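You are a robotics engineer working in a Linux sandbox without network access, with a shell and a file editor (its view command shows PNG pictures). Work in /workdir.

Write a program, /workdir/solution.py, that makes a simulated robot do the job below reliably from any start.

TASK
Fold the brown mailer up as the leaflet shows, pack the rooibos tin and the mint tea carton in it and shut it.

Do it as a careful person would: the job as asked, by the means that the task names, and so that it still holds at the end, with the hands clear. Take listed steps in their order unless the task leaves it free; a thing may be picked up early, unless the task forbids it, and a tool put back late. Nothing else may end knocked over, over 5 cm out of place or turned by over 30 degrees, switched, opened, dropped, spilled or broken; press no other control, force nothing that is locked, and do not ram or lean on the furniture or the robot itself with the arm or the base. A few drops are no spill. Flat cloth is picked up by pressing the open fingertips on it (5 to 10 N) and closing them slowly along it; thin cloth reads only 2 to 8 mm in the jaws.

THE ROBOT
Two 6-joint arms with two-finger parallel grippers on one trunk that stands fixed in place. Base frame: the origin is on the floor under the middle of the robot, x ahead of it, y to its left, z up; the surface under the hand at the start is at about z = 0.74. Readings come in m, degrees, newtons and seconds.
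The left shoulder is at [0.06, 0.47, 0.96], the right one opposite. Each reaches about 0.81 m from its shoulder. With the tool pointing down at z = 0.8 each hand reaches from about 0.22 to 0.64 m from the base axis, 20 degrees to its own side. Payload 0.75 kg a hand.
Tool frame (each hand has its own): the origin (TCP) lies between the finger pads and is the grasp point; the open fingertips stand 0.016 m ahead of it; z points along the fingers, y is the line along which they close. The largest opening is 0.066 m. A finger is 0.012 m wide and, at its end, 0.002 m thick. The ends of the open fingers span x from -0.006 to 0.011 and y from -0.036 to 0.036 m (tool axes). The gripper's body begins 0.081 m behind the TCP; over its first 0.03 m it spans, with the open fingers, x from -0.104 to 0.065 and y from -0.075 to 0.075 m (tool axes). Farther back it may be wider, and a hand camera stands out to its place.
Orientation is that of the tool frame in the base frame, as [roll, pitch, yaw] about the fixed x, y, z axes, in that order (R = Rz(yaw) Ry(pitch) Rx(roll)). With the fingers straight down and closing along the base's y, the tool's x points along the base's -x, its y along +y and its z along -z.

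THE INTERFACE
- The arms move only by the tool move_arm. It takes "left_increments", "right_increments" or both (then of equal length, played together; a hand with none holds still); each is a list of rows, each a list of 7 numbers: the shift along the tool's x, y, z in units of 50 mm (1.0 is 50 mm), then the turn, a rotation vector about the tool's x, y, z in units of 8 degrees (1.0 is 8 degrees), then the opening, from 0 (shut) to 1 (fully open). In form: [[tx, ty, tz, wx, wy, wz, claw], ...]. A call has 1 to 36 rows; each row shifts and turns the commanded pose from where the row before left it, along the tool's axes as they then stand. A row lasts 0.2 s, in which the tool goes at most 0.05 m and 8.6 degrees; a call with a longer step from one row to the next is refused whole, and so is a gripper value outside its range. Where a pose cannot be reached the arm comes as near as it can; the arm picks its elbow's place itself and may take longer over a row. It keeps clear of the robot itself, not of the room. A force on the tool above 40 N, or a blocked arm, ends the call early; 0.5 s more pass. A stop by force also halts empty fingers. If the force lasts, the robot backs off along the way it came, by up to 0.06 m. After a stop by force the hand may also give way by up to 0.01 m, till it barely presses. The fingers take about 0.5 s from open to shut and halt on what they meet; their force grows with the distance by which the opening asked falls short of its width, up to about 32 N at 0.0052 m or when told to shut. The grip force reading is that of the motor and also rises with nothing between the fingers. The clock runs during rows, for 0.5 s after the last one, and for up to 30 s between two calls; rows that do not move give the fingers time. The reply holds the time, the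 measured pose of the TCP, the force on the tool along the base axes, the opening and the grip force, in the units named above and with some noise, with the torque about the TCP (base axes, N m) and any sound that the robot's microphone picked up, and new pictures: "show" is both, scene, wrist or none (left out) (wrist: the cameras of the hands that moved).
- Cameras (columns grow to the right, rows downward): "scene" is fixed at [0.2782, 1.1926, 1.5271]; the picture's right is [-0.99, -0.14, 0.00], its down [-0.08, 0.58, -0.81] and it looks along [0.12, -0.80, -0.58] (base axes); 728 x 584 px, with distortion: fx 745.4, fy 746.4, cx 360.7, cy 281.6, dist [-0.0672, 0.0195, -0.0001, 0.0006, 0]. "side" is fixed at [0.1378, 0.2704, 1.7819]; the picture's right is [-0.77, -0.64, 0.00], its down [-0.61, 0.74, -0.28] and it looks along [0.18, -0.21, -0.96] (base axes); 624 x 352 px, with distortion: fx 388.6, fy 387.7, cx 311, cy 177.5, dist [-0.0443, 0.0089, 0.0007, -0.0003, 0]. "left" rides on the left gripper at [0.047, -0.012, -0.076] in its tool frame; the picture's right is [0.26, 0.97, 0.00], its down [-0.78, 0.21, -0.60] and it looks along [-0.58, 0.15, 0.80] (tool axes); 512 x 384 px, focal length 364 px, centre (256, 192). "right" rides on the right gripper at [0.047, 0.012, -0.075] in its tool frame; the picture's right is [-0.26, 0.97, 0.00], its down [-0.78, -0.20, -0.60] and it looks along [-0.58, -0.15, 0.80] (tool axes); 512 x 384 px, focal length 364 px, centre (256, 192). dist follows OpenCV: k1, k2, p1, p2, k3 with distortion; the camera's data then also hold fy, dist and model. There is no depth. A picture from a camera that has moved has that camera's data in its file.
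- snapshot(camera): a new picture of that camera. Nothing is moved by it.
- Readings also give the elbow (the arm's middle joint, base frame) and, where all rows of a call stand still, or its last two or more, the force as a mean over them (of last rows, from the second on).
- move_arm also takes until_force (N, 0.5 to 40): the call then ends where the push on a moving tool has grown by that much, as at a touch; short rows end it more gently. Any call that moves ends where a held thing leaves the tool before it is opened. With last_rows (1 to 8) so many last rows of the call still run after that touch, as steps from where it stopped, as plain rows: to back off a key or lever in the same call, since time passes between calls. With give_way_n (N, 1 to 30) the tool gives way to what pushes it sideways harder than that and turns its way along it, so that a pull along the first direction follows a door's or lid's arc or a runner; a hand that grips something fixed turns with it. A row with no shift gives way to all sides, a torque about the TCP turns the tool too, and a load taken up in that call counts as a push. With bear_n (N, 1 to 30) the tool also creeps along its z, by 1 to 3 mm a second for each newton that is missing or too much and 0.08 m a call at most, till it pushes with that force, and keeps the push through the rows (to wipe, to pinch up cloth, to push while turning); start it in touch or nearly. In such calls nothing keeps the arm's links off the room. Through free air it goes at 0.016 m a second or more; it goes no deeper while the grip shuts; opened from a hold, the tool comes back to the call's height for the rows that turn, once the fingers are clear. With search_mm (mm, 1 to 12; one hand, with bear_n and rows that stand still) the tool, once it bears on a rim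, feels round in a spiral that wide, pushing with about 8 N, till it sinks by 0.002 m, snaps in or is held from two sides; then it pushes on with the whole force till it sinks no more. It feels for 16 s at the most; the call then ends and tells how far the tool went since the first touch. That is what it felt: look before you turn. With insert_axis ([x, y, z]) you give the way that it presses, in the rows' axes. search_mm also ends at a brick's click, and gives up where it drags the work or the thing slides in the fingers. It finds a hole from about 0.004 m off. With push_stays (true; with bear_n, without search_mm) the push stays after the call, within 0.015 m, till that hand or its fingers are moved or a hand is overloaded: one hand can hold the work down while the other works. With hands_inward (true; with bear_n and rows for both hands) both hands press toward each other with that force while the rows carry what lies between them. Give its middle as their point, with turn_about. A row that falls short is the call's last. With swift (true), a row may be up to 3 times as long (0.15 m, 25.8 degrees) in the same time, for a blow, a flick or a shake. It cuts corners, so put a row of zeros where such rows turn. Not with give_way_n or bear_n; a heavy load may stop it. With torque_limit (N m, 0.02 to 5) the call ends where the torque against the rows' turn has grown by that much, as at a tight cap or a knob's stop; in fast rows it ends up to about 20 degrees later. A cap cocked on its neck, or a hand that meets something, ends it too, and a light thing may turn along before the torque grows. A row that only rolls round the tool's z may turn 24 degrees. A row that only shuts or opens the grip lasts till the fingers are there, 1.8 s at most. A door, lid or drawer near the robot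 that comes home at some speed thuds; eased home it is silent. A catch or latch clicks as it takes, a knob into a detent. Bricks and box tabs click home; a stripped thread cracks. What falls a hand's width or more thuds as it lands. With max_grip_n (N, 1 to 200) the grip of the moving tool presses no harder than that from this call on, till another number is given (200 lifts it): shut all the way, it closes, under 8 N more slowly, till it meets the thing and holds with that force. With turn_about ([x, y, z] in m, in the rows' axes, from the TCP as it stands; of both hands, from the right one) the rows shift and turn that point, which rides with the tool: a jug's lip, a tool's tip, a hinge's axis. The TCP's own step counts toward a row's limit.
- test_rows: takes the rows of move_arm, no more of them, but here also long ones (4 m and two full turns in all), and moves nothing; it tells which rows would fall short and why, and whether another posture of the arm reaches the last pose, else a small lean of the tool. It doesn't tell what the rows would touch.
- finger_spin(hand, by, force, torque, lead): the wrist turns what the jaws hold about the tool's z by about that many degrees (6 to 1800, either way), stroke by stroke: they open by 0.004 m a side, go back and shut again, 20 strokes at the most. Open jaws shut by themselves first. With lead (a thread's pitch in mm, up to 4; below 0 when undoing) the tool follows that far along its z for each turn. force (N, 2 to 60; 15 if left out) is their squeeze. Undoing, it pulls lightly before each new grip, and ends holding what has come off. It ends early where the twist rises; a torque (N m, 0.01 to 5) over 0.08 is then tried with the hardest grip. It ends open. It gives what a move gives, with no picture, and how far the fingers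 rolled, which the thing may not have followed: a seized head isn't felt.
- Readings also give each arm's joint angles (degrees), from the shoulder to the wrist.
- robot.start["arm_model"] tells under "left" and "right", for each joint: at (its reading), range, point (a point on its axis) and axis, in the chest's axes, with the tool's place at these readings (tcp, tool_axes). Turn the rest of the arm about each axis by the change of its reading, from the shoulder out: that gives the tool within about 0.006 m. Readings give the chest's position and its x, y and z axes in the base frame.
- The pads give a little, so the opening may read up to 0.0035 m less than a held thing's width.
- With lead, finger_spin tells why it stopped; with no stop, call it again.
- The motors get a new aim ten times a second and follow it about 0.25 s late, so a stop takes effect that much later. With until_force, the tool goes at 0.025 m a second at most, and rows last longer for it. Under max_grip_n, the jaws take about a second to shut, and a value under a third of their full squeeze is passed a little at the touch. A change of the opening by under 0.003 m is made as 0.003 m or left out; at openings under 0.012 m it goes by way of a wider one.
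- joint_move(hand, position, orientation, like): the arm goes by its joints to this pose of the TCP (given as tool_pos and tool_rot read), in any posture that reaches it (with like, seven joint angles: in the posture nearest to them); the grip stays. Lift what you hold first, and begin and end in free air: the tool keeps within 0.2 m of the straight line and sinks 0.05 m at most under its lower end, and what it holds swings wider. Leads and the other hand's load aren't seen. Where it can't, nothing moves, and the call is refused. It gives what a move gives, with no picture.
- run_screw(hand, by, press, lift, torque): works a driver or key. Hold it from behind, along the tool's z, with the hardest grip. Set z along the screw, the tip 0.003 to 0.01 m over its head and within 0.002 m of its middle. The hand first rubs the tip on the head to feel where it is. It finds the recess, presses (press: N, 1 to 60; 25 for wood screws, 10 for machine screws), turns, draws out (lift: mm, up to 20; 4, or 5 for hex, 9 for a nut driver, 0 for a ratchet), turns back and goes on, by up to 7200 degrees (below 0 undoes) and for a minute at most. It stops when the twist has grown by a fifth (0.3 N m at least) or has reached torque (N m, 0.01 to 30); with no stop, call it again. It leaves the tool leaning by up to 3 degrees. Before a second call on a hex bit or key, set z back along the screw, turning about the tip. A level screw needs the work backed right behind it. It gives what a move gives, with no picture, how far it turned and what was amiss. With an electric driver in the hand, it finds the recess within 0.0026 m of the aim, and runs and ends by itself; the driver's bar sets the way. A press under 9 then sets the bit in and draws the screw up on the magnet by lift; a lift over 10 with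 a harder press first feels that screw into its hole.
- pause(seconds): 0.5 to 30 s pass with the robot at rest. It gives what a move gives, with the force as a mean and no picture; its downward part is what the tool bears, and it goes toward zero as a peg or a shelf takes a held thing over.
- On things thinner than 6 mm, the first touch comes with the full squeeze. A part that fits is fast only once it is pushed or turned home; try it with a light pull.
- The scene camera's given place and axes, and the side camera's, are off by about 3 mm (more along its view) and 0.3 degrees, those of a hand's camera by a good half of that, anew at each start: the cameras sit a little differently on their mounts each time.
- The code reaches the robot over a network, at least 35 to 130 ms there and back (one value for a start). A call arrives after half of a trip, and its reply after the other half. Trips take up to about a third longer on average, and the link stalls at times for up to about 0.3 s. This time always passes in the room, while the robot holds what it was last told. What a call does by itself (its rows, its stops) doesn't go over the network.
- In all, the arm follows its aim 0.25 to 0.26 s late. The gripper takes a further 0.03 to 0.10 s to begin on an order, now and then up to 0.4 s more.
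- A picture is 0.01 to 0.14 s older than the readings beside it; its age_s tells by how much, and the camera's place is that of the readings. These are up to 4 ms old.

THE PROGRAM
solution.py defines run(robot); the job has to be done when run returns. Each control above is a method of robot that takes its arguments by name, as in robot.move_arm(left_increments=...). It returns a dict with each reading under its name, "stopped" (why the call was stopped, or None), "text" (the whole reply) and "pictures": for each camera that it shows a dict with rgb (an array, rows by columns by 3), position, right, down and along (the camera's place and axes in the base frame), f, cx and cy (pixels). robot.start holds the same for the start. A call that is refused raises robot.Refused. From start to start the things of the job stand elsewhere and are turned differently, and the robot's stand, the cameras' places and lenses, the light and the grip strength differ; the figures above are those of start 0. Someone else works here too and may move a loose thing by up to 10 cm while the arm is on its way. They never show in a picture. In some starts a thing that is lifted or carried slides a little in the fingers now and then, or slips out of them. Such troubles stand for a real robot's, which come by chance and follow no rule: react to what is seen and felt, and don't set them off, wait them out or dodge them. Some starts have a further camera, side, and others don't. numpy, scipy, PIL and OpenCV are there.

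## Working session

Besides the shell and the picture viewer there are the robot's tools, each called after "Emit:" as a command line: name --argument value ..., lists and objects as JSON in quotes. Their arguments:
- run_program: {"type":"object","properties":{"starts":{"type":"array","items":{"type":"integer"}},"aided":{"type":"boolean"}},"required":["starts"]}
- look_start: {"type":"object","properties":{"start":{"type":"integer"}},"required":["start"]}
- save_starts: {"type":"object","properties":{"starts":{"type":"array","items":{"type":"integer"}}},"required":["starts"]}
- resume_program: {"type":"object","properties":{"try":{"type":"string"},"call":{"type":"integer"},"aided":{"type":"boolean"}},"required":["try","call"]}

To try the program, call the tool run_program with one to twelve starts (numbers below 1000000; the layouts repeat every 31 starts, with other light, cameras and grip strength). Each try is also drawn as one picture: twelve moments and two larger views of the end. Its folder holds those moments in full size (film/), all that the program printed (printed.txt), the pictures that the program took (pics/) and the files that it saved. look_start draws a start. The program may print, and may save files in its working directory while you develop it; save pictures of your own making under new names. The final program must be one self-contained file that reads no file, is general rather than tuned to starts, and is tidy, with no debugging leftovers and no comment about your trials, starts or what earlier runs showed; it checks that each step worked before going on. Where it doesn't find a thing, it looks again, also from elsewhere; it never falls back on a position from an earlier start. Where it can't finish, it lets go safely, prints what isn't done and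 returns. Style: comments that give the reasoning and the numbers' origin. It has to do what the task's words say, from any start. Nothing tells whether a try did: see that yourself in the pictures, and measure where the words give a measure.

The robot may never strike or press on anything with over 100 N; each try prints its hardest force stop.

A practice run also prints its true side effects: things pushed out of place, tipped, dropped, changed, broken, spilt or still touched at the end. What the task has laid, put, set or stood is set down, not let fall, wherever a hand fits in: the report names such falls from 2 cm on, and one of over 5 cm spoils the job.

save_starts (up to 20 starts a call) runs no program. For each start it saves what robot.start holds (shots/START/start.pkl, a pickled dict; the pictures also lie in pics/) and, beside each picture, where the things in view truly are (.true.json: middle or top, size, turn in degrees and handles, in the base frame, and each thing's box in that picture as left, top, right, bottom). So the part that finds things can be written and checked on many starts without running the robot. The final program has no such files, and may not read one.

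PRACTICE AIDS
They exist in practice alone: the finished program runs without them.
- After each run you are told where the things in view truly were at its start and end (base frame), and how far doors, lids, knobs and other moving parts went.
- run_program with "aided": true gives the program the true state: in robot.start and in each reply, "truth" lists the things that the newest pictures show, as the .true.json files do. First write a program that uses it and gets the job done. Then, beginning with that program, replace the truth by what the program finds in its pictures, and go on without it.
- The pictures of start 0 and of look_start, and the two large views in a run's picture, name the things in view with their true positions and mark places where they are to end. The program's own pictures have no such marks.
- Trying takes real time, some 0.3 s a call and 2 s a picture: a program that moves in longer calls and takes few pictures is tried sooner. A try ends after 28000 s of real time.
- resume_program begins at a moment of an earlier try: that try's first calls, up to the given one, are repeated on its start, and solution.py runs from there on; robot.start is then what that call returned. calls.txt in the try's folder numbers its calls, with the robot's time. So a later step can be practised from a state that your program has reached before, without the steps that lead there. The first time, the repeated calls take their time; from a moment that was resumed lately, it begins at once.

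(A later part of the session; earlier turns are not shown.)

```bash
cd /workdir && cat src/7_pack.py src/8_job.py
```

```text
# ---------------------------------------------------------------------------------------------------
# Moving the tin and the carton
# ---------------------------------------------------------------------------------------------------

# The jaws across a thing's width, their ends 5 mm over its underside. The lean keeps the camera off the lid.
GRASP = at([0, 0, 0.005], tilt(0, 12, 180), TIP)
# From here the hand's camera has the whole thing in view.
INSPECT = shifted(GRASP, x=0.03, z=0.09)
HALF_TURN = pose([0, 0, 0], turn(Z, 180))
# Each thing goes on its own side of the tray, with room for a finger between them and for the tuck in front.
PACKED = pose([0.004, 0.032, THICK])
# The way down into the tray and out again, under the lid's lean and over the walls, and a view into it.
INTO_TRAY = [at([x, y, z], tilt(0, lean, 180), TIP) for x, y, z, lean in
             ((-0.03, 0.14, 0.12, 28), (-0.025, 0, 0.085, 28), (-0.015, 0, 0.045, 19))]
LOOK_IN = at([-0.02, 0.01, 0.16], tilt(0, 28, 180), TIP)
# Where a hand goes to look for a thing that no camera has seen (base frame).
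LOOKOUTS = [pose([x, y, TABLE + 0.17], tilt(0, 0, yaw)) for x, y, yaw in
            ((0.3, 0.3, 0), (0.42, 0.3, 160), (0.33, 0.42, 0), (0.42, 0.42, 140), (0.36, 0.3, 90), (0.36, 0.3, -90))]
# The hand's turn and the shift that draw a thing away from the robot's plate, or into the arm's reach.
FROM_PLATE, FROM_AFAR = (tilt(180, 15, 0), 0.045 * X), (tilt(0, 27, 90), -0.07 * X)
# The parts of the table that the mailer or a low part of a hand passes over: x from, x to, greatest |y|.
WORK_AREA = [(0.17, 0.61, 0.17), (0.22, 0.555, 0.255), (0.32, 0.49, 0.29), (0.32, 0.41, 0.37)]


class Thing:
    """The tin or the carton, the hand that moves it, and where it was last seen (base frame)."""

    def __init__(self, name, bot):
        self.name, self.bot, self.width = name, bot, GOODS[name][1]
        self.pose = self.hand = None
        self.in_tray = self.packed = False

    def sight(self, views, floor=TABLE):
        """The best fit in these views, or None. A hand's camera is nearer and counts for more."""
        fits = [(overlap + 0.2 * (view.name in SIDES), T) for view in views
                for overlap, T in [self.bot.world.find_goods(view, self.name, floor)] if overlap > 0.45]
        return max(fits, key=lambda fit: fit[0])[1] if fits else None

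    def follow(self, views):
        """Note it if the fixed camera has a clear view of the thing somewhere else."""
        overlap, T = (0, None) if self.in_tray or self.pose is None else self.bot.world.find_goods(views[-1], self.name)
        if overlap > 0.7 and gap(T, self.pose)[0] > 0.02:
            self.pose = T

    def seek(self):
        bot = self.bot
        for T in [None] + LOOKOUTS:
            for hand in bot.hands if T is not None else ():
                with suppress(Trouble):
                    hand.plan().swing(hand.from_base(sided(hand.side, T)), OPEN).stay(2).run()
            self.pose = self.sight(bot.snap([*bot.fixed_cameras, *SIDES]))
            if self.pose is not None:
                return
        raise Unfinished(f'the {self.name} is nowhere to be seen')

    def approach(self, T):
        return self.hand.plan().swing(shifted(T @ INSPECT, z=0.02), OPEN).line(T @ INSPECT)

    def handle(self, T):
        """The thing's pose as its hand sees it, turned end for end if that is the easier way to take it."""
        hand, ways = self.hand, []
        for way in (hand.from_base(T), hand.from_base(T) @ HALF_TURN):
            try:
                plan = self.approach(way).line(way @ GRASP)
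            except Trouble:
                continue
            room = min(self.room_to_plate(way), self.bot.room_to_card(hand, plan.q, OPEN, standing=True), 0.03)
            clear = self.bot.world.clear[cells(apply(hand.to_base(way @ GRASP), hand_points(hand.side, OPEN)))].mean()
            ways.append((room + 0.03 * clear + 1e-4 * hand.chain.room(plan.q), way))
        if not ways:
            raise Trouble(f'the {self.name} is out of reach')
        return max(ways, key=lambda way: way[0])[1]

    def room_to_plate(self, T):
        return distance_to_plate(apply(self.hand.to_base(T @ GRASP), hand_points(self.hand.side, OPEN)))

    def draw_out(self, R, shift):
        """Slide a thing that the jaws cannot get at, with a fingertip on it."""
        hand = self.hand
        T = at(self.pose[:3, 3] + GOODS_HEIGHT * Z, R, TIP)
        on, off = hand.from_base(T), hand.from_base(shifted(T, *shift))
        plan = hand.plan().swing(shifted(off, z=0.09), 0).line(shifted(on, z=0.07))
        plan.press(on, 6).line(off, step=0.008).relax().by(z=0.07).run()
        self.pose = shifted(self.pose, *shift)

    def locate(self):
        """Bring the hand over the thing and look, until the thing is where the hand expects it.

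        Returns its pose as the hand sees it. Once the tray is folded, a thing that was lost may lie in it.
        """
        hand, bot = self.hand, self.bot
        nearest = lambda T: min((hand.from_base(self.pose) @ half for half in (np.eye(4), HALF_TURN)),
                                key=lambda way: gap(way, T)[1])
        for _ in range(6):
            if self.in_tray or (self.pose is None and bot.locked):
                look_in(hand.plan().swing(INTO_TRAY[0], OPEN))
                if self.in_tray:
                    return nearest(PACKED)
            if self.pose is None:
                self.seek()
            try:
                T = self.handle(self.pose)
            except Trouble:
                self.draw_out(*(FROM_AFAR if self.pose[0, 3] > 0.4 else FROM_PLATE))
                continue
            if bot.room_to_card(hand, hand.plan().swing(T @ GRASP).q, OPEN, standing=True) < 0.003:
                self.draw_out(tilt(0, 12, 180), 0.06 * np.sign(self.pose[1, 3] - bot.world.mailer()[1, 3]) * Y)
                continue
            self.approach(T).stay(2).run()
            self.pose = self.sight(bot.snap([hand.side]))
            if self.pose is not None and gap(nearest(T), T)[0] < 0.015 and gap(nearest(T), T)[1] < 20:
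                if self.room_to_plate(nearest(T)) > 0.01:
                    return nearest(T)
                self.draw_out(*FROM_PLATE)
        raise Trouble(f'the {self.name} is not seen clearly')

    def take(self):
        """Grip the thing with 15 N, which does not dent the carton. Returns the pose that it was taken at."""
        hand, T = self.hand, self.locate() @ GRASP
        plan = hand.plan().line(INTO_TRAY[1], opening=self.width + 0.012) if self.in_tray else hand.plan()
        plan.line(shifted(T, z=0.03), step=0.015).stay(1).run()
        expected, self.pose = self.pose, self.sight(self.bot.snap([hand.side]))
        if self.pose is None or gap(self.pose, expected)[0] > 0.02:
            raise Trouble(f'the {self.name} is no longer under the hand')
        plan = hand.plan().line(T, step=0.008).stay(1)
        if self.in_tray and self.bot.room_to_card(hand, plan.q, plan.opening, standing=True) < -0.004:
            raise Trouble(f'the jaws do not fit round the {self.name}')
        plan.run()
        hand.plan().stay(7, 0).run(max_grip_n=15)
        check_grip(hand, self.width - 0.005, self.width + 0.003, 'the ' + self.name)
        return T

    def carry(self, plan):
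        self.pose = None
        plan.run(carrying=True)
        check_grip(self.hand, self.width - 0.005, self.width + 0.003, 'the ' + self.name)

    def set_down(self, T):
        hand = self.hand
        self.carry(hand.plan().line(shifted(T, z=0.012), step=0.012).line(T, push=-3 * Z, step=0.004))
        hand.plan().relax().stay(4, self.width + 0.007).run(max_grip_n=200)
        self.pose = hand.to_base(T @ inv(GRASP))
        hand.plan().line(shifted(T, z=0.03)).run()

    def move(self, route, goal):
        """Take the thing along the route to the goal. If that fails with it in the hand, it is put back."""
        hand, origin = self.hand, self.take()
        try:
            way = route(hand.plan(), origin)
            self.carry(way)
            self.set_down(goal)
        except Trouble:
            if hand.width > self.width - 0.005 and hand.opening == 0:
                plan = hand.plan().relax()
                if self.pose is None:
                    reached = np.argmin([np.linalg.norm(q - hand.reading) for q, _, _ in way.steps])
                    for step in way.steps[reached::-1]:
                        plan.add(*step)
                plan.run()
                self.set_down(origin)
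            raise


def footprint(T, margin):
    """The map's cells under a thing, and those within the margin of it."""
    local = apply(inv(T), np.dstack([MAP, np.full(MAP.shape[:2], TABLE)]))
    return (abs(local[..., :2]) < np.max(list(GOODS.values()), 0) / 2 + margin).all(2)


def needed_area(bot):
    """The work area, and the blank's way to it while it is flat."""
    area = np.zeros(MAP.shape[:2], np.uint8)
    for first, last, half_width in WORK_AREA:
        area[(MAP[..., 0] > first) & (MAP[..., 0] < last) & (abs(MAP[..., 1]) < half_width)] = 1
    if bot.world.angle('back') < 10:
        for t in np.linspace(0, 1, 20):
            paint_blank(area, between(bot.world.mailer(), FOR_BACK, t), 1.04)
    return area > 0


def in_the_way(thing):
    return thing.pose is None or (needed_area(thing.bot) & footprint(thing.pose, 0.003)).any()


def clear_table(bot):
    for thing in bot.things:
        if in_the_way(thing):
            park(thing)
            bot.watch()


def park(thing):
    """Put a thing that lies in the way on a bare part of the table that is not needed: near where it is,
    and if possible within 0.5 m of the shoulder, where the hand can take it at any turn."""
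    bot, hand = thing.bot, thing.hand
    thing.locate()
    if in_the_way(thing):
        free = (bot.world.bare | footprint(thing.pose, 0.025)) & ~needed_area(bot)
        free = cv2.erode(np.uint8(free), np.ones((21, 13), np.uint8)) > 0  # 105 x 65 mm
        places = MAP[free][::3]
        way, reach = (np.linalg.norm(places - p[:2], axis=1) for p in (thing.pose[:, 3], hand.chain.points[0]))
        for x, y in places[np.argsort(way + 5 * np.maximum(reach - 0.5, 0))]:
            try:
                goal = thing.handle(on_table(x, y)) @ GRASP
            except Trouble:
                continue
            if thing.room_to_plate(goal @ inv(GRASP)) > 0.02:
                break
        else:
            raise Trouble(f'there is no room to put the {thing.name} aside')
        thing.move(lambda plan, T: plan.line(shifted(T, z=0.035)).swing(shifted(goal, z=0.035)), goal)
        hand.plan().line(goal @ inv(GRASP) @ INSPECT).run()


def look_in(plan):
    """End a plan with a look into the tray. Note what lies in it, and what of that lies in its place.

    A thing has to keep to its own half, and 8 mm from the walls that a wing or the tuck flap slides down.
    """
    hand = plan.hand
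    plan.line(LOOK_IN).stay(2).run()
    views = hand.bot.snap([hand.side])
    for thing in hand.bot.things:
        T = thing.sight(views, TABLE + THICK)
        if T is not None and (abs(hand.from_base(T)[:2, 3]) < [WALL, OUTER]).all():
            x, y, _ = apply(thing.hand.from_base(T), goods_corners(thing.name)).T
            thing.pose, thing.in_tray, thing.packed = T, True, x.min() > -0.05 and -0.004 < y.min() < y.max() < 0.073
        elif thing.in_tray:
            thing.pose, thing.in_tray, thing.packed = None, False, False
    hand.plan().line(INTO_TRAY[0]).run()


def pack(thing):
    hand, T = thing.hand, PACKED @ GRASP

    def route(plan, origin):
        plan.line(shifted(origin, z=0.01))
        if not thing.in_tray:
            plan.line(shifted(origin, z=0.035)).swing(shifted(T, -0.04, 0.23, 0.095))
            plan.line(shifted(T, -0.035, 0.1, 0.092), shifted(T, -0.012, 0, 0.092), shifted(T, -0.003, 0, 0.06))
        return plan

    square_tray(thing.bot)
    if thing.in_tray:
        look_in(hand.plan().swing(INTO_TRAY[0], OPEN))
    if not thing.packed:
        thing.move(route, T)
        thing.in_tray = True
        look_in(hand.plan().line(shifted(T, -0.012, 0, 0.09)))


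# ---------------------------------------------------------------------------------------------------
# Closing
# ---------------------------------------------------------------------------------------------------

def hold_tray(hand):
    """Hold the tray down with a fingertip on each of the two things in it."""
    hand.plan().swing(INTO_TRAY[0], OPEN).line(*INTO_TRAY[1:]).run()
    hold(hand, at([-0.014, 0, THICK + GOODS_HEIGHT], tilt(0, 12, 180), TIP), 16)


def leave_tray(hand):
    return hand.plan().relax().line(*INTO_TRAY[::-1]).retire()


def crease_tuck(hand):
    """Take the tuck flap by its faces, from the side, and turn it over to 110 degrees."""
    def grip(angle):
        M = panel('tuck', back=90, lid=lid_angle(hand.bot), tuck=angle)
        return at(apply(M, [TUCK + 0.032, 0.058, 0]), frame(-Y - 0.2 * M[:3, 0], x=M[:3, 0]), TIP)

    first = hand.angle('tuck')
    hold_tray(hand.other)
    hand.plan().swing(backed(grip(first), 0.075), 0.05).line(grip(first), step=0.015).stay(4, 0).run()
    check_grip(hand, 0.0008, 0.006, 'the tuck flap')
    plan = hand.plan().line(*map(grip, np.linspace(first, 110, 15)[1:])).stay(12)
    plan.line(*map(grip, (100, 90, 80, 70, 62))).stay(3, 0.03).back(0.125).run()
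    leave_tray(hand.other).run()


# The way of the finger that sweeps a wing in: out from the wing's crease and inside the lid (mm).
WING_SWEEP = [(75, -26), (43, -24), (44, 0), (42, 19), (33, 31), (18, 39), (2, 41), (-16, 38)]


def fold_wing(hand):
    """Like an ear, at the height where the wing is widest."""
    def place(out, inside, opening=50):
        x = WALL - 0.048 * cs(lid_angle(hand.bot))[1] + (opening / 2 - inside) / 1e3
        return at([x, WING + out / 1e3, 0.113], tilt(-90, 78, -90), TIP)

    way, (out, inside) = [place(*p) for p in WING_SWEEP], WING_SWEEP[-1]
    hold_tray(hand.other)
    plan = hand.plan().swing(shifted(way[0], y=0.015, z=0.01), 0.05).line(way[1], step=0.015).line(*way[2:], step=0.006)
    plan = pinch(plan, lambda inside, opening: place(out, inside, opening), inside)
    plan.line(place(10, 36, 60), shifted(place(75, 36, 60), z=0.01), step=0.015).run()
    leave_tray(hand.other).run()


def lean_lid(hand):
    """Crease the lid's hinge by pressing straight down on the tuck's crease; that needs no hold."""
    def place(angle, above=0.0):
        M = panel('tuck', back=90, lid=angle, tuck=hand.angle('tuck') + 4)
        return at(apply(M, [TUCK + 0.006, 0, -THICK / 2 - 0.002]) + above * Z, tilt(0, 16, 180), TIP)

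    first = lid_angle(hand.bot)
    plan = hand.plan().swing(shifted(place(first, 0.025), y=0.16), OPEN).line(place(first, 0.014))
    plan.line(*map(place, np.linspace(first, 40, 8)), push=-3.5 * Z, step=0.008)
    plan.line(*map(place, np.linspace(40, 71, 7)), push=-3 * Z, step=0.008).stay(20)
    for angle, force in ((60, 2), (50, 1), (41, 0)):
        plan.line(place(angle), push=-force * Z, step=0.012)
    plan.line(place(38, 0.02), step=0.012).by(y=0.16, z=0.01).run()


# An open finger behind the back wall, which takes the push that curls the tuck under.
BACKSTOP = at([0.064, 0, 0.038], turn(X, -40) @ tilt(0, -15, 0), TIP)
# Angles of the lid and the tuck that bring the tuck's edge down just inside the front wall.
CLOSING = np.array([(42, 62), (43, 80), (45, 96), (49, 108), (54, 113), (61, 113), (68, 111)], float)


def corner_grip(lid, tuck):
    """The jaws astride the tuck's crease, a finger 30 mm down the tuck and one 20 mm down the lid: pose,
    opening, and the force that holds both creases (0.17 N m at 115 degrees, 0.24 N m at 70)."""
    on_lid, on_tuck = (panel(name, back=90, lid=lid, tuck=tuck) for name in ('lid', 'tuck'))
    p, q = apply(on_tuck, [TUCK + 0.03, 0, -THICK / 2]), apply(on_lid, [TUCK - 0.02, 0, -THICK / 2])
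    curl, length = max(0.17 * (tuck - 60) / 55 / 0.03, 0), TUCK - LID
    lower = (np.clip(0.24 * (lid - 35) / 35, 0, 0.26) - curl * (0.03 + length * cs(tuck)[0])) / (length - 0.02)
    R = frame(np.cross(Y, q - p), x=Y) @ turn(Y, -np.interp(lid + tuck, [104, 150], [15, 5]))
    return at((p + q) / 2 + 0.008 * Y, R, TIP), np.linalg.norm(p - q), curl * on_tuck[:3, 2] + lower * on_lid[:3, 2]


def lid_press(angle, lean):
    return at(apply(panel('lid', back=90, lid=angle), [TUCK - 0.02, 0, -THICK / 2]), tilt(0, lean, -90), pad(1, 0.05))


def curl_tuck(hand):
    """Curl the tuck under and steer it in behind the front wall."""
    bot, backer, way = hand.bot, hand.other, CLOSING.copy()
    way[0] = lid_angle(bot), hand.angle('tuck')
    T, opening, _ = corner_grip(*way[0])
    bot.run(hand.plan().swing(shifted(T, y=0.14, z=0.04), opening).line(shifted(T, z=0.04), shifted(T, z=0.012)),
            backer.plan().swing(shifted(BACKSTOP, 0.025, 0.12, 0.03), OPEN))
    bot.run(hand.plan().line(T, step=0.008),
            backer.plan().line(shifted(BACKSTOP, 0.012, 0.01), BACKSTOP, step=0.01))
    correction = np.zeros(3)
    for i in range(len(way) - 1):
        plan, backing = hand.plan(), backer.plan()
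        for t in quarters(i, i + 1):
            T, opening, force = corner_grip(*blend(way, t))
            plan.line(shifted(T, *correction), opening=opening, push=0.7 * force)
            backing.line(BACKSTOP, push=-np.clip(0.7 * force[0], 1, 4) * X)
        bot.run(plan.stay(1), backing)
        # The arm is soft and the creases' force is known only roughly, so what it lags by is added.
        correction = np.clip(correction + 0.7 * (apply(T, TIP) - apply(hand.now, TIP)) * [1, 0, 1], -0.02, 0.02)
    bot.run(hand.plan().line(lid_press(71, 35), lid_press(74, 20), opening=0.05, push=-3 * Z, step=0.006),
            backer.plan().relax())


def shut_lid(hand):
    """Press the lid home. It stays down by more than 70 degrees only if the tuck is in already."""
    bot, backer = hand.bot, hand.other
    curl = lid_angle(bot) < 70
    if curl:
        curl_tuck(hand)
    else:
        hand.plan().swing(shifted(lid_press(74, 20), z=0.05), 0.05).line(lid_press(74, 20)).run()
    plan = hand.plan()
    for angle, lean, force in ((78, 15, 4), (82, 10, 5), (86, 8, 6), (90, 8, 7), (92, 8, 10)):
        plan.line(lid_press(angle, lean), push=-force * Z, step=0.006)
    plan.stay(15).relax().by(z=0.05, step=0.01).run()
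    if curl:
        backer.plan().line(shifted(BACKSTOP, 0.012, 0.01), shifted(BACKSTOP, 0.025, 0.12, 0.03)).run()


# ---------------------------------------------------------------------------------------------------
# The job
# ---------------------------------------------------------------------------------------------------

# Poses that turn every joint a good way while the camera stays on the blank: place, azimuth, lean, yaw.
SURVEY = [pose(p, tilt(*turns)) for p, *turns in (
    ((-0.04, 0.16, 0.2), 0, 0, -20), ((0.02, 0.17, 0.13), 180, 20, -10), ((-0.04, 0.14, 0.09), 0, 0, 10),
    ((0.02, 0.2, 0.1), -90, 20, -20), ((-0.01, 0.21, 0.13), 0, 0, -75), ((0.08, 0.18, 0.13), 0, 0, -125))]


def survey(bot):
    """Find the blank, and calibrate the cameras and the arms on it. Then find the tin and the carton."""
    world = bot.world
    views = [bot.view(name, picture) for name, picture in bot.robot.start['pictures'].items()]
    fixed = [view for view in views if view.name not in SIDES]
    for view in views:
        if view.name in SIDES:
            world.fit_mount(view)
    world.find_blank(fixed)
    world.look(fixed)
    middle, fitted = on_table(0.33, np.clip(world.mailer()[1, 3], -0.04, 0.04)), []
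    for i, T in enumerate(SURVEY):
        bot.run(*(hand.plan().swing(hand.from_base(middle @ sided(hand.side, T)), OPEN).stay(2) for hand in bot.hands))
        if i in (0, len(SURVEY) - 1):
            fixed = bot.snap(bot.fixed_cameras)
            views += fixed
            if not world.look(fixed):  # the arms may have hidden it, or it has been moved
                world.find_blank(fixed)
                world.look(fixed)
        for view in bot.snap(SIDES):
            views.append(view)
            fitted += [view.name] * world.look([view])
    if min(map(fitted.count, SIDES)) < 3:
        raise Trouble('the blank is not seen clearly')
    world.map_table(views)
    for thing in bot.things:
        thing.pose = thing.sight([view for view in views if view.name not in SIDES])
        if thing.pose is None:
            thing.seek()
    for thing, hand in zip(sorted(bot.things, key=lambda thing: -thing.pose[1, 3]), bot.hands):
        thing.hand = hand


def stages(bot):
    """The leaflet's steps: what is to be done, whether it is, how to do it, and the angles to expect after."""
    world, (left, right) = bot.world, bot.hands
    over = lambda angle, *hinges: lambda: min(map(world.angle, hinges)) > angle
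    pair = lambda name: [f'{side} {name}' for side in SIDES]
    yield 'find the mailer', lambda: bot.things[0].hand is not None, lambda: survey(bot)
    yield 'raise the back wall', over(78, 'back'), lambda: back_wall(left), {
        'back': 86, 'left wing': 3, **dict.fromkeys(pair('back ear'), -15)}
    yield 'lift the front wall', over(20, 'front'), lambda: lift_front(left), {'front': 42, 'back': 82}
    yield 'raise the front wall', over(85, 'front'), lambda: front_wall(left), {
        'front': 86, **dict.fromkeys(pair('front ear'), -10)}
    for hand in bot.hands:
        both = [hand.hinge('front ear'), hand.hinge('back ear')]
        yield f'fold the {hand.side} ears in', over(80, *both), lambda: ears(hand), dict.fromkeys(both, 98)
    for hand in (right, left):
        yield (f'roll the {hand.side} wall in', lambda: side_caught(hand), lambda: side_wall(hand),
               *(side_angles(hand, *angles) for angles in (CAUGHT, ROLLED, STOOD)))
    for thing in bot.things * 3:  # in rounds, since packing one thing or squaring the tray may shift the other
        yield f'pack the {thing.name}', lambda: thing.packed and placed(bot, FOR_TRAY, 1.5), lambda: pack(thing)
    yield 'fold the tuck flap', over(45, 'tuck'), lambda: crease_tuck(left), {'tuck': 61}
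    for hand in bot.hands:
        wing = hand.hinge('wing')
        yield f'fold the {wing} in', over(82, wing), lambda: fold_wing(hand), {wing: 98}
    yield 'crease the lid', over(32, 'lid'), lambda: lean_lid(bot.nearer), {'lid': 42, 'tuck': 61}
    yield ('shut the lid', lambda: lid_angle(bot) > 88 and world.angle('tuck') > 72, lambda: shut_lid(bot.nearer.other),
           {'lid': 90, 'tuck': 90}, {'lid': 50, 'tuck': 65})


def attempt(bot, step, outcomes):
    """Do a step and look at what came of it. After any trouble the hands are first taken out."""
    for act in (step, bot.withdraw, bot.withdraw, bot.withdraw):
        try:
            act()
            return bot.watch(*outcomes)
        except Trouble as trouble:
            print('trouble:', trouble)
    raise Unfinished('the hands do not get clear, or the mailer is not seen')


def run(robot):
    bot = Bot(robot)
    for what, done, step, *outcomes in stages(bot):
        try:
            for _ in range(5):
                if not done():
                    attempt(bot, step, outcomes)
            if not done():
                raise Unfinished('it has not held after five tries')
        except (Trouble, Unfinished) as reason:
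            print(f'not done, with all that follows it: {what} ({reason})')
            with suppress(Trouble, Unfinished):
                bot.withdraw()
            return
    print('done: the mailer is folded, packed and shut')
```

Emit:
run_program --starts '[136,137,138,139,140,141,142,143,144,145,146,147]' --aided true

```text
start 136: the program ran to its end; ended at 915 s after 347 calls; force stops 0; side effects: none; picture: runs/096_start136/film.png
truly, at the start (base frame, m): brown mailer middle [0.324, -0.135, 0.741], turned -124.0 degrees; rooibos tin middle [0.475, 0.134, 0.749], turned 116.0 degrees; brown mailer inside top [0.327, -0.137, 0.743], turned -124.0 degrees; mint tea carton middle [0.32, -0.421, 0.749], turned -47.0 degrees; brown mailer left front ear middle [0.319, 0.013, 0.741], turned to -0.0 degrees (shut 90.0, open 0.0); brown mailer front wall middle [0.251, -0.086, 0.741], turned to 0.0 degrees (shut 90.0, open 0.0); brown mailer left outer wall middle [0.396, -0.027, 0.741], turned to -0.0 degrees (shut 90.0, open 0.0); brown mailer left wall top middle [0.416, 0.002, 0.741], turned to 0.0 degrees (shut 90.0, open 0.0); brown mailer right back ear middle [0.329, -0.283, 0.741], turned to 0.0 degrees (shut 90.0, open 0.0); brown mailer left inner wall middle [0.435, 0.03, 0.741], turned to 0.0 degrees (shut 90.0, open 0.0); brown mailer right lid wing middle [0.407, -0.324, 0.741], turned to 0.0 degrees (shut 90.0, open 0.0); brown mailer right inner wall middle [0.213, -0.3, 0.741], turned to 0.0 degrees (shut 90.0, open 0.0); brown mailer right wall top middle [0.232, -0.272, 0.741], turned to 0.0 degrees (shut 90.0, open 0.0); brown mailer right outer wall middle [0.251, -0.243, 0.741], turned to -0.0 degrees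 (shut 90.0, open 0.0); brown mailer left back ear middle [0.463, -0.084, 0.741], turned to 0.0 degrees (shut 90.0, open 0.0); brown mailer right front ear middle [0.185, -0.186, 0.741], turned to -0.0 degrees (shut 90.0, open 0.0)
truly, at the end (base frame, m): brown mailer middle [0.378, -0.009, 0.741], turned -92.0 degrees; rooibos tin middle [0.385, 0.025, 0.752], turned 179.0 degrees; brown mailer inside top [0.382, -0.009, 0.743], turned -92.0 degrees; mint tea carton middle [0.382, -0.052, 0.752], turned 180.0 degrees; brown mailer right wall top middle [0.375, -0.104, 0.805], turned to 80.6 degrees (shut 90.0, open 0.0); brown mailer left wall top middle [0.381, 0.086, 0.805], turned to 82.8 degrees (shut 90.0, open 0.0); brown mailer right outer wall middle [0.375, -0.107, 0.773], turned to 89.6 degrees (shut 90.0, open 0.0); brown mailer right back ear middle [0.406, -0.105, 0.771], turned to 89.5 degrees (shut 90.0, open 0.0); brown mailer right inner wall middle [0.375, -0.1, 0.775], turned to 98.6 degrees (shut 90.0, open 0.0); brown mailer left outer wall middle [0.381, 0.089, 0.773], turned to 89.6 degrees (shut 90.0, open 0.0); brown mailer right lid wing middle [0.376, -0.093, 0.779], turned to 98.1 degrees (shut 90.0, open 0.0); brown mailer left front ear middle [0.35, 0.087, 0.772], turned to 89.5 degrees (shut 90.0, open 0.0); brown mailer left inner wall middle [0.381, 0.082, 0.774], turned to 96.5 degrees (shut 90.0, open 0.0); brown mailer left back ear middle [0.412, 0.085, 0.771], turned to 89.5 degrees (shut 90.0, open 0.0); brown mailer left lid wing middle [0.382, 0.075, 0.779], turned to 98.1 degrees (shut 90.0, open 0.0); brown mailer lid middle [0.379, -0.009, 0.802], turned to 91.5 degrees (shut 90.0, open 0.0)
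truly, parts that move: brown mailer left front ear turns from 90 (shut) to 0 (open) degrees: -0 at the start, -37.6 to 172 on the way, 89.5 at the end; brown mailer front wall turns from 90 (shut) to 0 (open) degrees: 0 at the start, 0 to 149.2 on the way, 89.4 at the end; brown mailer left outer wall turns from 90 (shut) to 0 (open) degrees: -0 at the start, -0 to 90.6 on the way, 89.6 at the end; brown mailer left wall top turns from 90 (shut) to 0 (open) degrees: 0 at the start, -0.1 to 98.4 on the way, 82.8 at the end; brown mailer right back ear turns from 90 (shut) to 0 (open) degrees: 0 at the start, -13.4 to 172 on the way, 89.5 at the end; brown mailer left inner wall turns from 90 (shut) to 0 (open) degrees: 0 at the start, 0 to 109.1 on the way, 96.5 at the end; brown mailer right lid wing turns from 90 (shut) to 0 (open) degrees: 0 at the start, -0.2 to 172 on the way, 98.1 at the end; brown mailer right inner wall turns from 90 (shut) to 0 (open) degrees: 0 at the start, -0.1 to 109.5 on the way, 98.6 at the end

start 137: the program ran to its end; ended at 901 s after 337 calls; force stops 0; side effects: none; picture: runs/096_start137/film.png
truly, at the start (base frame, m): brown mailer middle [0.292, 0.003, 0.741], turned -104.0 degrees; rooibos tin middle [0.378, 0.35, 0.749], turned 60.0 degrees; brown mailer inside top [0.296, 0.002, 0.743], turned -104.0 degrees; mint tea carton middle [0.375, -0.289, 0.749], turned 169.0 degrees; brown mailer left outer wall middle [0.324, 0.129, 0.741], turned to -0.0 degrees (shut 90.0, open 0.0); brown mailer left wall top middle [0.333, 0.163, 0.741], turned to 0.0 degrees (shut 90.0, open 0.0); brown mailer left inner wall middle [0.341, 0.196, 0.741], turned to 0.0 degrees (shut 90.0, open 0.0); brown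 mailer left back ear middle [0.406, 0.098, 0.741], turned to 0.0 degrees (shut 90.0, open 0.0); brown mailer left front ear middle [0.238, 0.141, 0.741], turned to -0.0 degrees (shut 90.0, open 0.0); brown mailer right back ear middle [0.346, -0.135, 0.741], turned to 0.0 degrees (shut 90.0, open 0.0); brown mailer right outer wall middle [0.26, -0.123, 0.741], turned to -0.0 degrees (shut 90.0, open 0.0); brown mailer right wall top middle [0.251, -0.157, 0.741], turned to 0.0 degrees (shut 90.0, open 0.0); brown mailer back wall middle [0.377, -0.019, 0.741], turned to -0.0 degrees (shut 90.0, open 0.0); brown mailer front wall middle [0.207, 0.025, 0.741], turned to 0.0 degrees (shut 90.0, open 0.0); brown mailer right inner wall middle [0.242, -0.19, 0.741], turned to 0.0 degrees (shut 90.0, open 0.0); brown mailer left lid wing middle [0.489, 0.066, 0.741], turned to 0.0 degrees (shut 90.0, open 0.0)
truly, at the end (base frame, m): brown mailer middle [0.374, -0.004, 0.741], turned -93.0 degrees; rooibos tin middle [0.382, 0.029, 0.752], turned -2.0 degrees; brown mailer inside top [0.378, -0.005, 0.743], turned -93.0 degrees; mint tea carton middle [0.377, -0.043, 0.752], turned 178.0 degrees; brown mailer right wall top middle [0.37, -0.1, 0.805], turned to 80.8 degrees (shut 90.0, open 0.0); brown mailer left wall top middle [0.379, 0.091, 0.805], turned to 81.7 degrees (shut 90.0, open 0.0); brown mailer right outer wall middle [0.37, -0.103, 0.773], turned to 89.6 degrees (shut 90.0, open 0.0); brown mailer right back ear middle [0.401, -0.101, 0.771], turned to 89.5 degrees (shut 90.0, open 0.0); brown mailer right inner wall middle [0.37, -0.096, 0.775], turned to 98.4 degrees (shut 90.0, open 0.0); brown mailer left outer wall middle [0.379, 0.094, 0.773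], turned to 89.6 degrees (shut 90.0, open 0.0); brown mailer right front ear middle [0.338, -0.098, 0.772], turned to 89.5 degrees (shut 90.0, open 0.0); brown mailer left front ear middle [0.347, 0.092, 0.772], turned to 89.6 degrees (shut 90.0, open 0.0); brown mailer right lid wing middle [0.371, -0.088, 0.779], turned to 98.1 degrees (shut 90.0, open 0.0); brown mailer left inner wall middle [0.378, 0.087, 0.774], turned to 97.5 degrees (shut 90.0, open 0.0); brown mailer left back ear middle [0.41, 0.089, 0.771], turned to 89.5 degrees (shut 90.0, open 0.0); brown mailer left lid wing middle [0.379, 0.079, 0.779], turned to 98.4 degrees (shut 90.0, open 0.0)
truly, parts that move: brown mailer left outer wall turns from 90 (shut) to 0 (open) degrees: -0 at the start, -0.1 to 90.6 on the way, 89.6 at the end; brown mailer left wall top turns from 90 (shut) to 0 (open) degrees: 0 at the start, -0.1 to 97.6 on the way, 81.7 at the end; brown mailer left inner wall turns from 90 (shut) to 0 (open) degrees: 0 at the start, -0.1 to 109.4 on the way, 97.5 at the end; brown mailer left back ear turns from 90 (shut) to 0 (open) degrees: 0 at the start, -24.2 to 172 on the way, 89.5 at the end; brown mailer left front ear turns from 90 (shut) to 0 (open) degrees: -0 at the start, -34.8 to 172 on the way, 89.6 at the end; brown mailer right back ear turns from 90 (shut) to 0 (open) degrees: 0 at the start, -12.1 to 172 on the way, 89.5 at the end; brown mailer right outer wall turns from 90 (shut) to 0 (open) degrees: -0 at the start, -0.1 to 91 on the way, 89.6 at the end; brown mailer right wall top turns from 90 (shut) to 0 (open) degrees: 0 at the start, -1.4 to 93.3 on the way, 80.8 at the end

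start 138: the program ran to its end; ended at 908 s after 349 calls; force stops 0; side effects: none; picture: runs/096_start138/film.png
truly, at the start (base frame, m): brown mailer middle [0.299, 0.041, 0.741], turned -121.0 degrees; rooibos tin middle [0.253, 0.346, 0.749], turned 160.0 degrees; brown mailer inside top [0.302, 0.039, 0.743], turned -121.0 degrees; mint tea carton middle [0.378, -0.339, 0.749], turned -125.0 degrees; brown mailer left inner wall middle [0.401, 0.212, 0.741], turned to 0.0 degrees (shut 90.0, open 0.0); brown mailer left wall top middle [0.384, 0.183, 0.741], turned to 0.0 degrees (shut 90.0, open 0.0); brown mailer left outer wall middle [0.366, 0.153, 0.741], turned to -0.0 degrees (shut 90.0, open 0.0); brown mailer left back ear middle [0.435, 0.1, 0.741], turned to 0.0 degrees (shut 90.0, open 0.0); brown mailer right back ear middle [0.311, -0.106, 0.741], turned to 0.0 degrees (shut 90.0, open 0.0); brown mailer right lid wing middle [0.391, -0.143, 0.741], turned to 0.0 degrees (shut 90.0, open 0.0); brown mailer left front ear middle [0.286, 0.189, 0.741], turned to -0.0 degrees (shut 90.0, open 0.0); brown mailer right outer wall middle [0.231, -0.07, 0.741], turned to -0.0 degrees (shut 90.0, open 0.0); brown mailer right wall top middle [0.213, -0.1, 0.741], turned to 0.0 degrees (shut 90.0, open 0.0); brown mailer right inner wall middle [0.196, -0.129, 0.741], turned to 0.0 degrees (shut 90.0, open 0.0); brown mailer left lid wing middle [0.505, 0.046, 0.741], turned to 0.0 degrees (shut 90.0, open 0.0); brown mailer back wall middle [0.374, -0.004, 0.741], turned to -0.0 degrees (shut 90.0, open 0.0)
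truly, at the end (base frame, m): brown mailer middle [0.372, 0.008, 0.741], turned -90.0 degrees; rooibos tin middle [0.377, 0.043, 0.752], turned 1.0 degrees; brown mailer inside top [0.376, 0.008, 0.743], turned -90.0 degrees; mint tea carton middle [0.374, -0.03, 0.752], turned -179.0 degrees; brown mailer left wall top middle [0.372, 0.103, 0.805], turned to 81.6 degrees (shut 90.0, open 0.0); brown mailer right wall top middle [0.372, -0.087, 0.805], turned to 81.4 degrees (shut 90.0, open 0.0); brown mailer left outer wall middle [0.372, 0.107, 0.773], turned to 89.6 degrees (shut 90.0, open 0.0); brown mailer right outer wall middle [0.372, -0.09, 0.773], turned to 89.6 degrees (shut 90.0, open 0.0); brown mailer left inner wall middle [0.372, 0.099, 0.775], turned to 97.6 degrees (shut 90.0, open 0.0); brown mailer left front ear middle [0.34, 0.103, 0.772], turned to 89.5 degrees (shut 90.0, open 0.0); brown mailer left back ear middle [0.403, 0.103, 0.771], turned to 89.5 degrees (shut 90.0, open 0.0); brown mailer right inner wall middle [0.372, -0.083, 0.775], turned to 97.9 degrees (shut 90.0, open 0.0); brown mailer right back ear middle [0.403, -0.087, 0.771], turned to 89.5 degrees (shut 90.0, open 0.0); brown mailer left lid wing middle [0.373, 0.092, 0.779], turned to 98.1 degrees (shut 90.0, open 0.0); brown mailer right front ear middle [0.341, -0.087, 0.772], turned to 89.5 degrees (shut 90.0, open 0.0); brown mailer right lid wing middle [0.374, -0.076, 0.779], turned to 98.1 degrees (shut 90.0, open 0.0)
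truly, parts that move: brown mailer left inner wall turns from 90 (shut) to 0 (open) degrees: 0 at the start, -0.1 to 107.5 on the way, 97.6 at the end; brown mailer left wall top turns from 90 (shut) to 0 (open) degrees: 0 at the start, -0.1 to 98.6 on the way, 81.6 at the end; brown mailer left outer wall turns from 90 (shut) to 0 (open) degrees: -0 at the start, -0 to 90.6 on the way, 89.6 at the end; brown mailer left back ear turns from 90 (shut) to 0 (open) degrees: 0 at the start, -22.4 to 172 on the way, 89.5 at the end; brown mailer right back ear turns from 90 (shut) to 0 (open) degrees: 0 at the start, -11.1 to 172 on the way, 89.5 at the end; brown mailer right lid wing turns from 90 (shut) to 0 (open) degrees: 0 at the start, 0 to 172 on the way, 98.1 at the end; brown mailer left front ear turns from 90 (shut) to 0 (open) degrees: -0 at the start, -31 to 172 on the way, 89.5 at the end; brown mailer right outer wall turns from 90 (shut) to 0 (open) degrees: -0 at the start, -0 to 90.9 on the way, 89.6 at the end

start 139: the program ran to its end; ended at 853 s after 313 calls; force stops 0; side effects: none; picture: runs/096_start139/film.png
truly, at the start (base frame, m): brown mailer middle [0.375, -0.126, 0.741], turned -102.0 degrees; rooibos tin middle [0.425, 0.18, 0.749], turned 27.0 degrees; brown mailer inside top [0.379, -0.127, 0.743], turned -102.0 degrees; mint tea carton middle [0.453, -0.42, 0.749], turned 146.0 degrees; brown mailer right back ear middle [0.435, -0.261, 0.741], turned to 0.0 degrees (shut 90.0, open 0.0); brown mailer right lid wing middle [0.524, -0.269, 0.741], turned to 0.0 degrees (shut 90.0, open 0.0); brown mailer right inner wall middle [0.334, -0.321, 0.741], turned to 0.0 degrees (shut 90.0, open 0.0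); brown mailer right wall top middle [0.341, -0.288, 0.741], turned to 0.0 degrees (shut 90.0, open 0.0); brown mailer left front ear middle [0.314, 0.009, 0.741], turned to -0.0 degrees (shut 90.0, open 0.0); brown mailer left wall top middle [0.408, 0.035, 0.741], turned to 0.0 degrees (shut 90.0, open 0.0); brown mailer left inner wall middle [0.415, 0.069, 0.741], turned to 0.0 degrees (shut 90.0, open 0.0); brown mailer left outer wall middle [0.401, 0.001, 0.741], turned to -0.0 degrees (shut 90.0, open 0.0); brown mailer right outer wall middle [0.348, -0.253, 0.741], turned to -0.0 degrees (shut 90.0, open 0.0); brown mailer left back ear middle [0.484, -0.026, 0.741], turned to 0.0 degrees (shut 90.0, open 0.0); brown mailer front wall middle [0.289, -0.108, 0.741], turned to 0.0 degrees (shut 90.0, open 0.0); brown mailer lid middle [0.546, -0.161, 0.741], turned to -0.0 degrees (shut 90.0, open 0.0)
truly, at the end (base frame, m): brown mailer middle [0.377, -0.008, 0.741], turned -89.0 degrees; rooibos tin middle [0.382, 0.029, 0.752], turned 1.0 degrees; brown mailer inside top [0.381, -0.008, 0.743], turned -89.0 degrees; mint tea carton middle [0.384, -0.045, 0.752], turned -179.0 degrees; brown mailer right wall top middle [0.379, -0.104, 0.805], turned to 86.5 degrees (shut 90.0, open 0.0); brown mailer left wall top middle [0.375, 0.087, 0.805], turned to 89.1 degrees (shut 90.0, open 0.0); brown mailer right outer wall middle [0.38, -0.107, 0.773], turned to 89.6 degrees (shut 90.0, open 0.0); brown mailer right inner wall middle [0.379, -0.1, 0.774], turned to 92.8 degrees (shut 90.0, open 0.0); brown mailer right front ear middle [0.348, -0.104, 0.772], turned to 89.5 degrees (shut 90.0, open 0.0); brown mailer right back ear middle [0.41, -0.103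, 0.771], turned to 89.5 degrees (shut 90.0, open 0.0); brown mailer left outer wall middle [0.375, 0.09, 0.773], turned to 89.6 degrees (shut 90.0, open 0.0); brown mailer right lid wing middle [0.38, -0.092, 0.779], turned to 98.2 degrees (shut 90.0, open 0.0); brown mailer left back ear middle [0.406, 0.087, 0.771], turned to 89.5 degrees (shut 90.0, open 0.0); brown mailer left inner wall middle [0.375, 0.083, 0.774], turned to 90.3 degrees (shut 90.0, open 0.0); brown mailer left front ear middle [0.343, 0.086, 0.772], turned to 89.5 degrees (shut 90.0, open 0.0); brown mailer left lid wing middle [0.376, 0.076, 0.779], turned to 96.9 degrees (shut 90.0, open 0.0)
truly, parts that move: brown mailer right back ear turns from 90 (shut) to 0 (open) degrees: 0 at the start, -13.3 to 172 on the way, 89.5 at the end; brown mailer right lid wing turns from 90 (shut) to 0 (open) degrees: 0 at the start, -0.2 to 172 on the way, 98.2 at the end; brown mailer right inner wall turns from 90 (shut) to 0 (open) degrees: 0 at the start, -0.1 to 109.5 on the way, 92.8 at the end; brown mailer right wall top turns from 90 (shut) to 0 (open) degrees: 0 at the start, -0.3 to 96.2 on the way, 86.5 at the end; brown mailer left front ear turns from 90 (shut) to 0 (open) degrees: -0 at the start, -31.5 to 172 on the way, 89.5 at the end; brown mailer left wall top turns from 90 (shut) to 0 (open) degrees: 0 at the start, -0.1 to 98.6 on the way, 89.1 at the end; brown mailer left inner wall turns from 90 (shut) to 0 (open) degrees: 0 at the start, -0.1 to 110.4 on the way, 90.3 at the end; brown mailer left outer wall turns from 90 (shut) to 0 (open) degrees: -0 at the start, -0.1 to 90.6 on the way, 89.6 at the end

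start 140: the program ran to its end; ended at 866 s after 312 calls; force stops 0; side effects: none; picture: runs/096_start140/film.png
truly, at the start (base frame, m): brown mailer middle [0.327, -0.076, 0.741], turned -75.0 degrees; rooibos tin middle [0.401, 0.263, 0.749], turned 117.0 degrees; brown mailer inside top [0.331, -0.075, 0.743], turned -75.0 degrees; mint tea carton middle [0.439, -0.484, 0.749], turned 57.0 degrees; brown mailer right inner wall middle [0.379, -0.268, 0.741], turned to 0.0 degrees (shut 90.0, open 0.0); brown mailer right wall top middle [0.37, -0.235, 0.741], turned to 0.0 degrees (shut 90.0, open 0.0); brown mailer right outer wall middle [0.361, -0.201, 0.741], turned to -0.0 degrees (shut 90.0, open 0.0); brown mailer right back ear middle [0.442, -0.169, 0.741], turned to 0.0 degrees (shut 90.0, open 0.0); brown mailer left back ear middle [0.379, 0.063, 0.741], turned to 0.0 degrees (shut 90.0, open 0.0); brown mailer left outer wall middle [0.293, 0.05, 0.741], turned to -0.0 degrees (shut 90.0, open 0.0); brown mailer left wall top middle [0.284, 0.083, 0.741], turned to 0.0 degrees (shut 90.0, open 0.0); brown mailer left inner wall middle [0.275, 0.116, 0.741], turned to 0.0 degrees (shut 90.0, open 0.0); brown mailer left lid wing middle [0.467, 0.076, 0.741], turned to 0.0 degrees (shut 90.0, open 0.0); brown mailer right lid wing middle [0.524, -0.137, 0.741], turned to 0.0 degrees (shut 90.0, open 0.0); brown mailer back wall middle [0.412, -0.053, 0.741], turned to -0.0 degrees (shut 90.0, open 0.0); brown mailer right front ear middle [0.274, -0.214, 0.741], turned to -0.0 degrees (shut 90.0, open 0.0)
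truly, at the end (base frame, m): brown mailer middle [0.38, 0.006, 0.741], turned -91.0 degrees; rooibos tin middle [0.389, 0.039, 0.752], turned 178.0 degrees; brown mailer inside top [0.384, 0.006, 0.743], turned -91.0 degrees; mint tea carton middle [0.384, -0.035, 0.752], turned -180.0 degrees; brown mailer left wall top middle [0.381, 0.101, 0.805], turned to 84.7 degrees (shut 90.0, open 0.0); brown mailer right wall top middle [0.379, -0.09, 0.805], turned to 79.4 degrees (shut 90.0, open 0.0); brown mailer left outer wall middle [0.381, 0.104, 0.773], turned to 89.6 degrees (shut 90.0, open 0.0); brown mailer left inner wall middle [0.381, 0.097, 0.774], turned to 94.6 degrees (shut 90.0, open 0.0); brown mailer left front ear middle [0.349, 0.101, 0.772], turned to 89.5 degrees (shut 90.0, open 0.0); brown mailer left back ear middle [0.412, 0.1, 0.771], turned to 89.5 degrees (shut 90.0, open 0.0); brown mailer right outer wall middle [0.379, -0.093, 0.773], turned to 89.7 degrees (shut 90.0, open 0.0); brown mailer left lid wing middle [0.382, 0.09, 0.779], turned to 97.1 degrees (shut 90.0, open 0.0); brown mailer right back ear middle [0.41, -0.09, 0.771], turned to 89.5 degrees (shut 90.0, open 0.0); brown mailer right inner wall middle [0.379, -0.086, 0.775], turned to 99.9 degrees (shut 90.0, open 0.0); brown mailer right front ear middle [0.347, -0.089, 0.772], turned to 89.5 degrees (shut 90.0, open 0.0); brown mailer right lid wing middle [0.38, -0.078, 0.779], turned to 98.1 degrees (shut 90.0, open 0.0)
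truly, parts that move: brown mailer right inner wall turns from 90 (shut) to 0 (open) degrees: 0 at the start, -0.1 to 109.2 on the way, 99.9 at the end; brown mailer right wall top turns from 90 (shut) to 0 (open) degrees: 0 at the start, -0.1 to 81.8 on the way, 79.4 at the end; brown mailer right outer wall turns from 90 (shut) to 0 (open) degrees: -0 at the start, -0.1 to 90.7 on the way, 89.7 at the end; brown mailer right back ear turns from 90 (shut) to 0 (open) degrees: 0 at the start, -13.5 to 172 on the way, 89.5 at the end; brown mailer left back ear turns from 90 (shut) to 0 (open) degrees: 0 at the start, -27.8 to 172 on the way, 89.5 at the end; brown mailer left outer wall turns from 90 (shut) to 0 (open) degrees: -0 at the start, -0.1 to 90.6 on the way, 89.6 at the end; brown mailer left wall top turns from 90 (shut) to 0 (open) degrees: 0 at the start, -0.1 to 98.5 on the way, 84.7 at the end; brown mailer left inner wall turns from 90 (shut) to 0 (open) degrees: 0 at the start, -0.1 to 110.8 on the way, 94.6 at the end

start 141: the program ran to its end; ended at 930 s after 361 calls; force stops 0; side effects: none; picture: runs/096_start141/film.png
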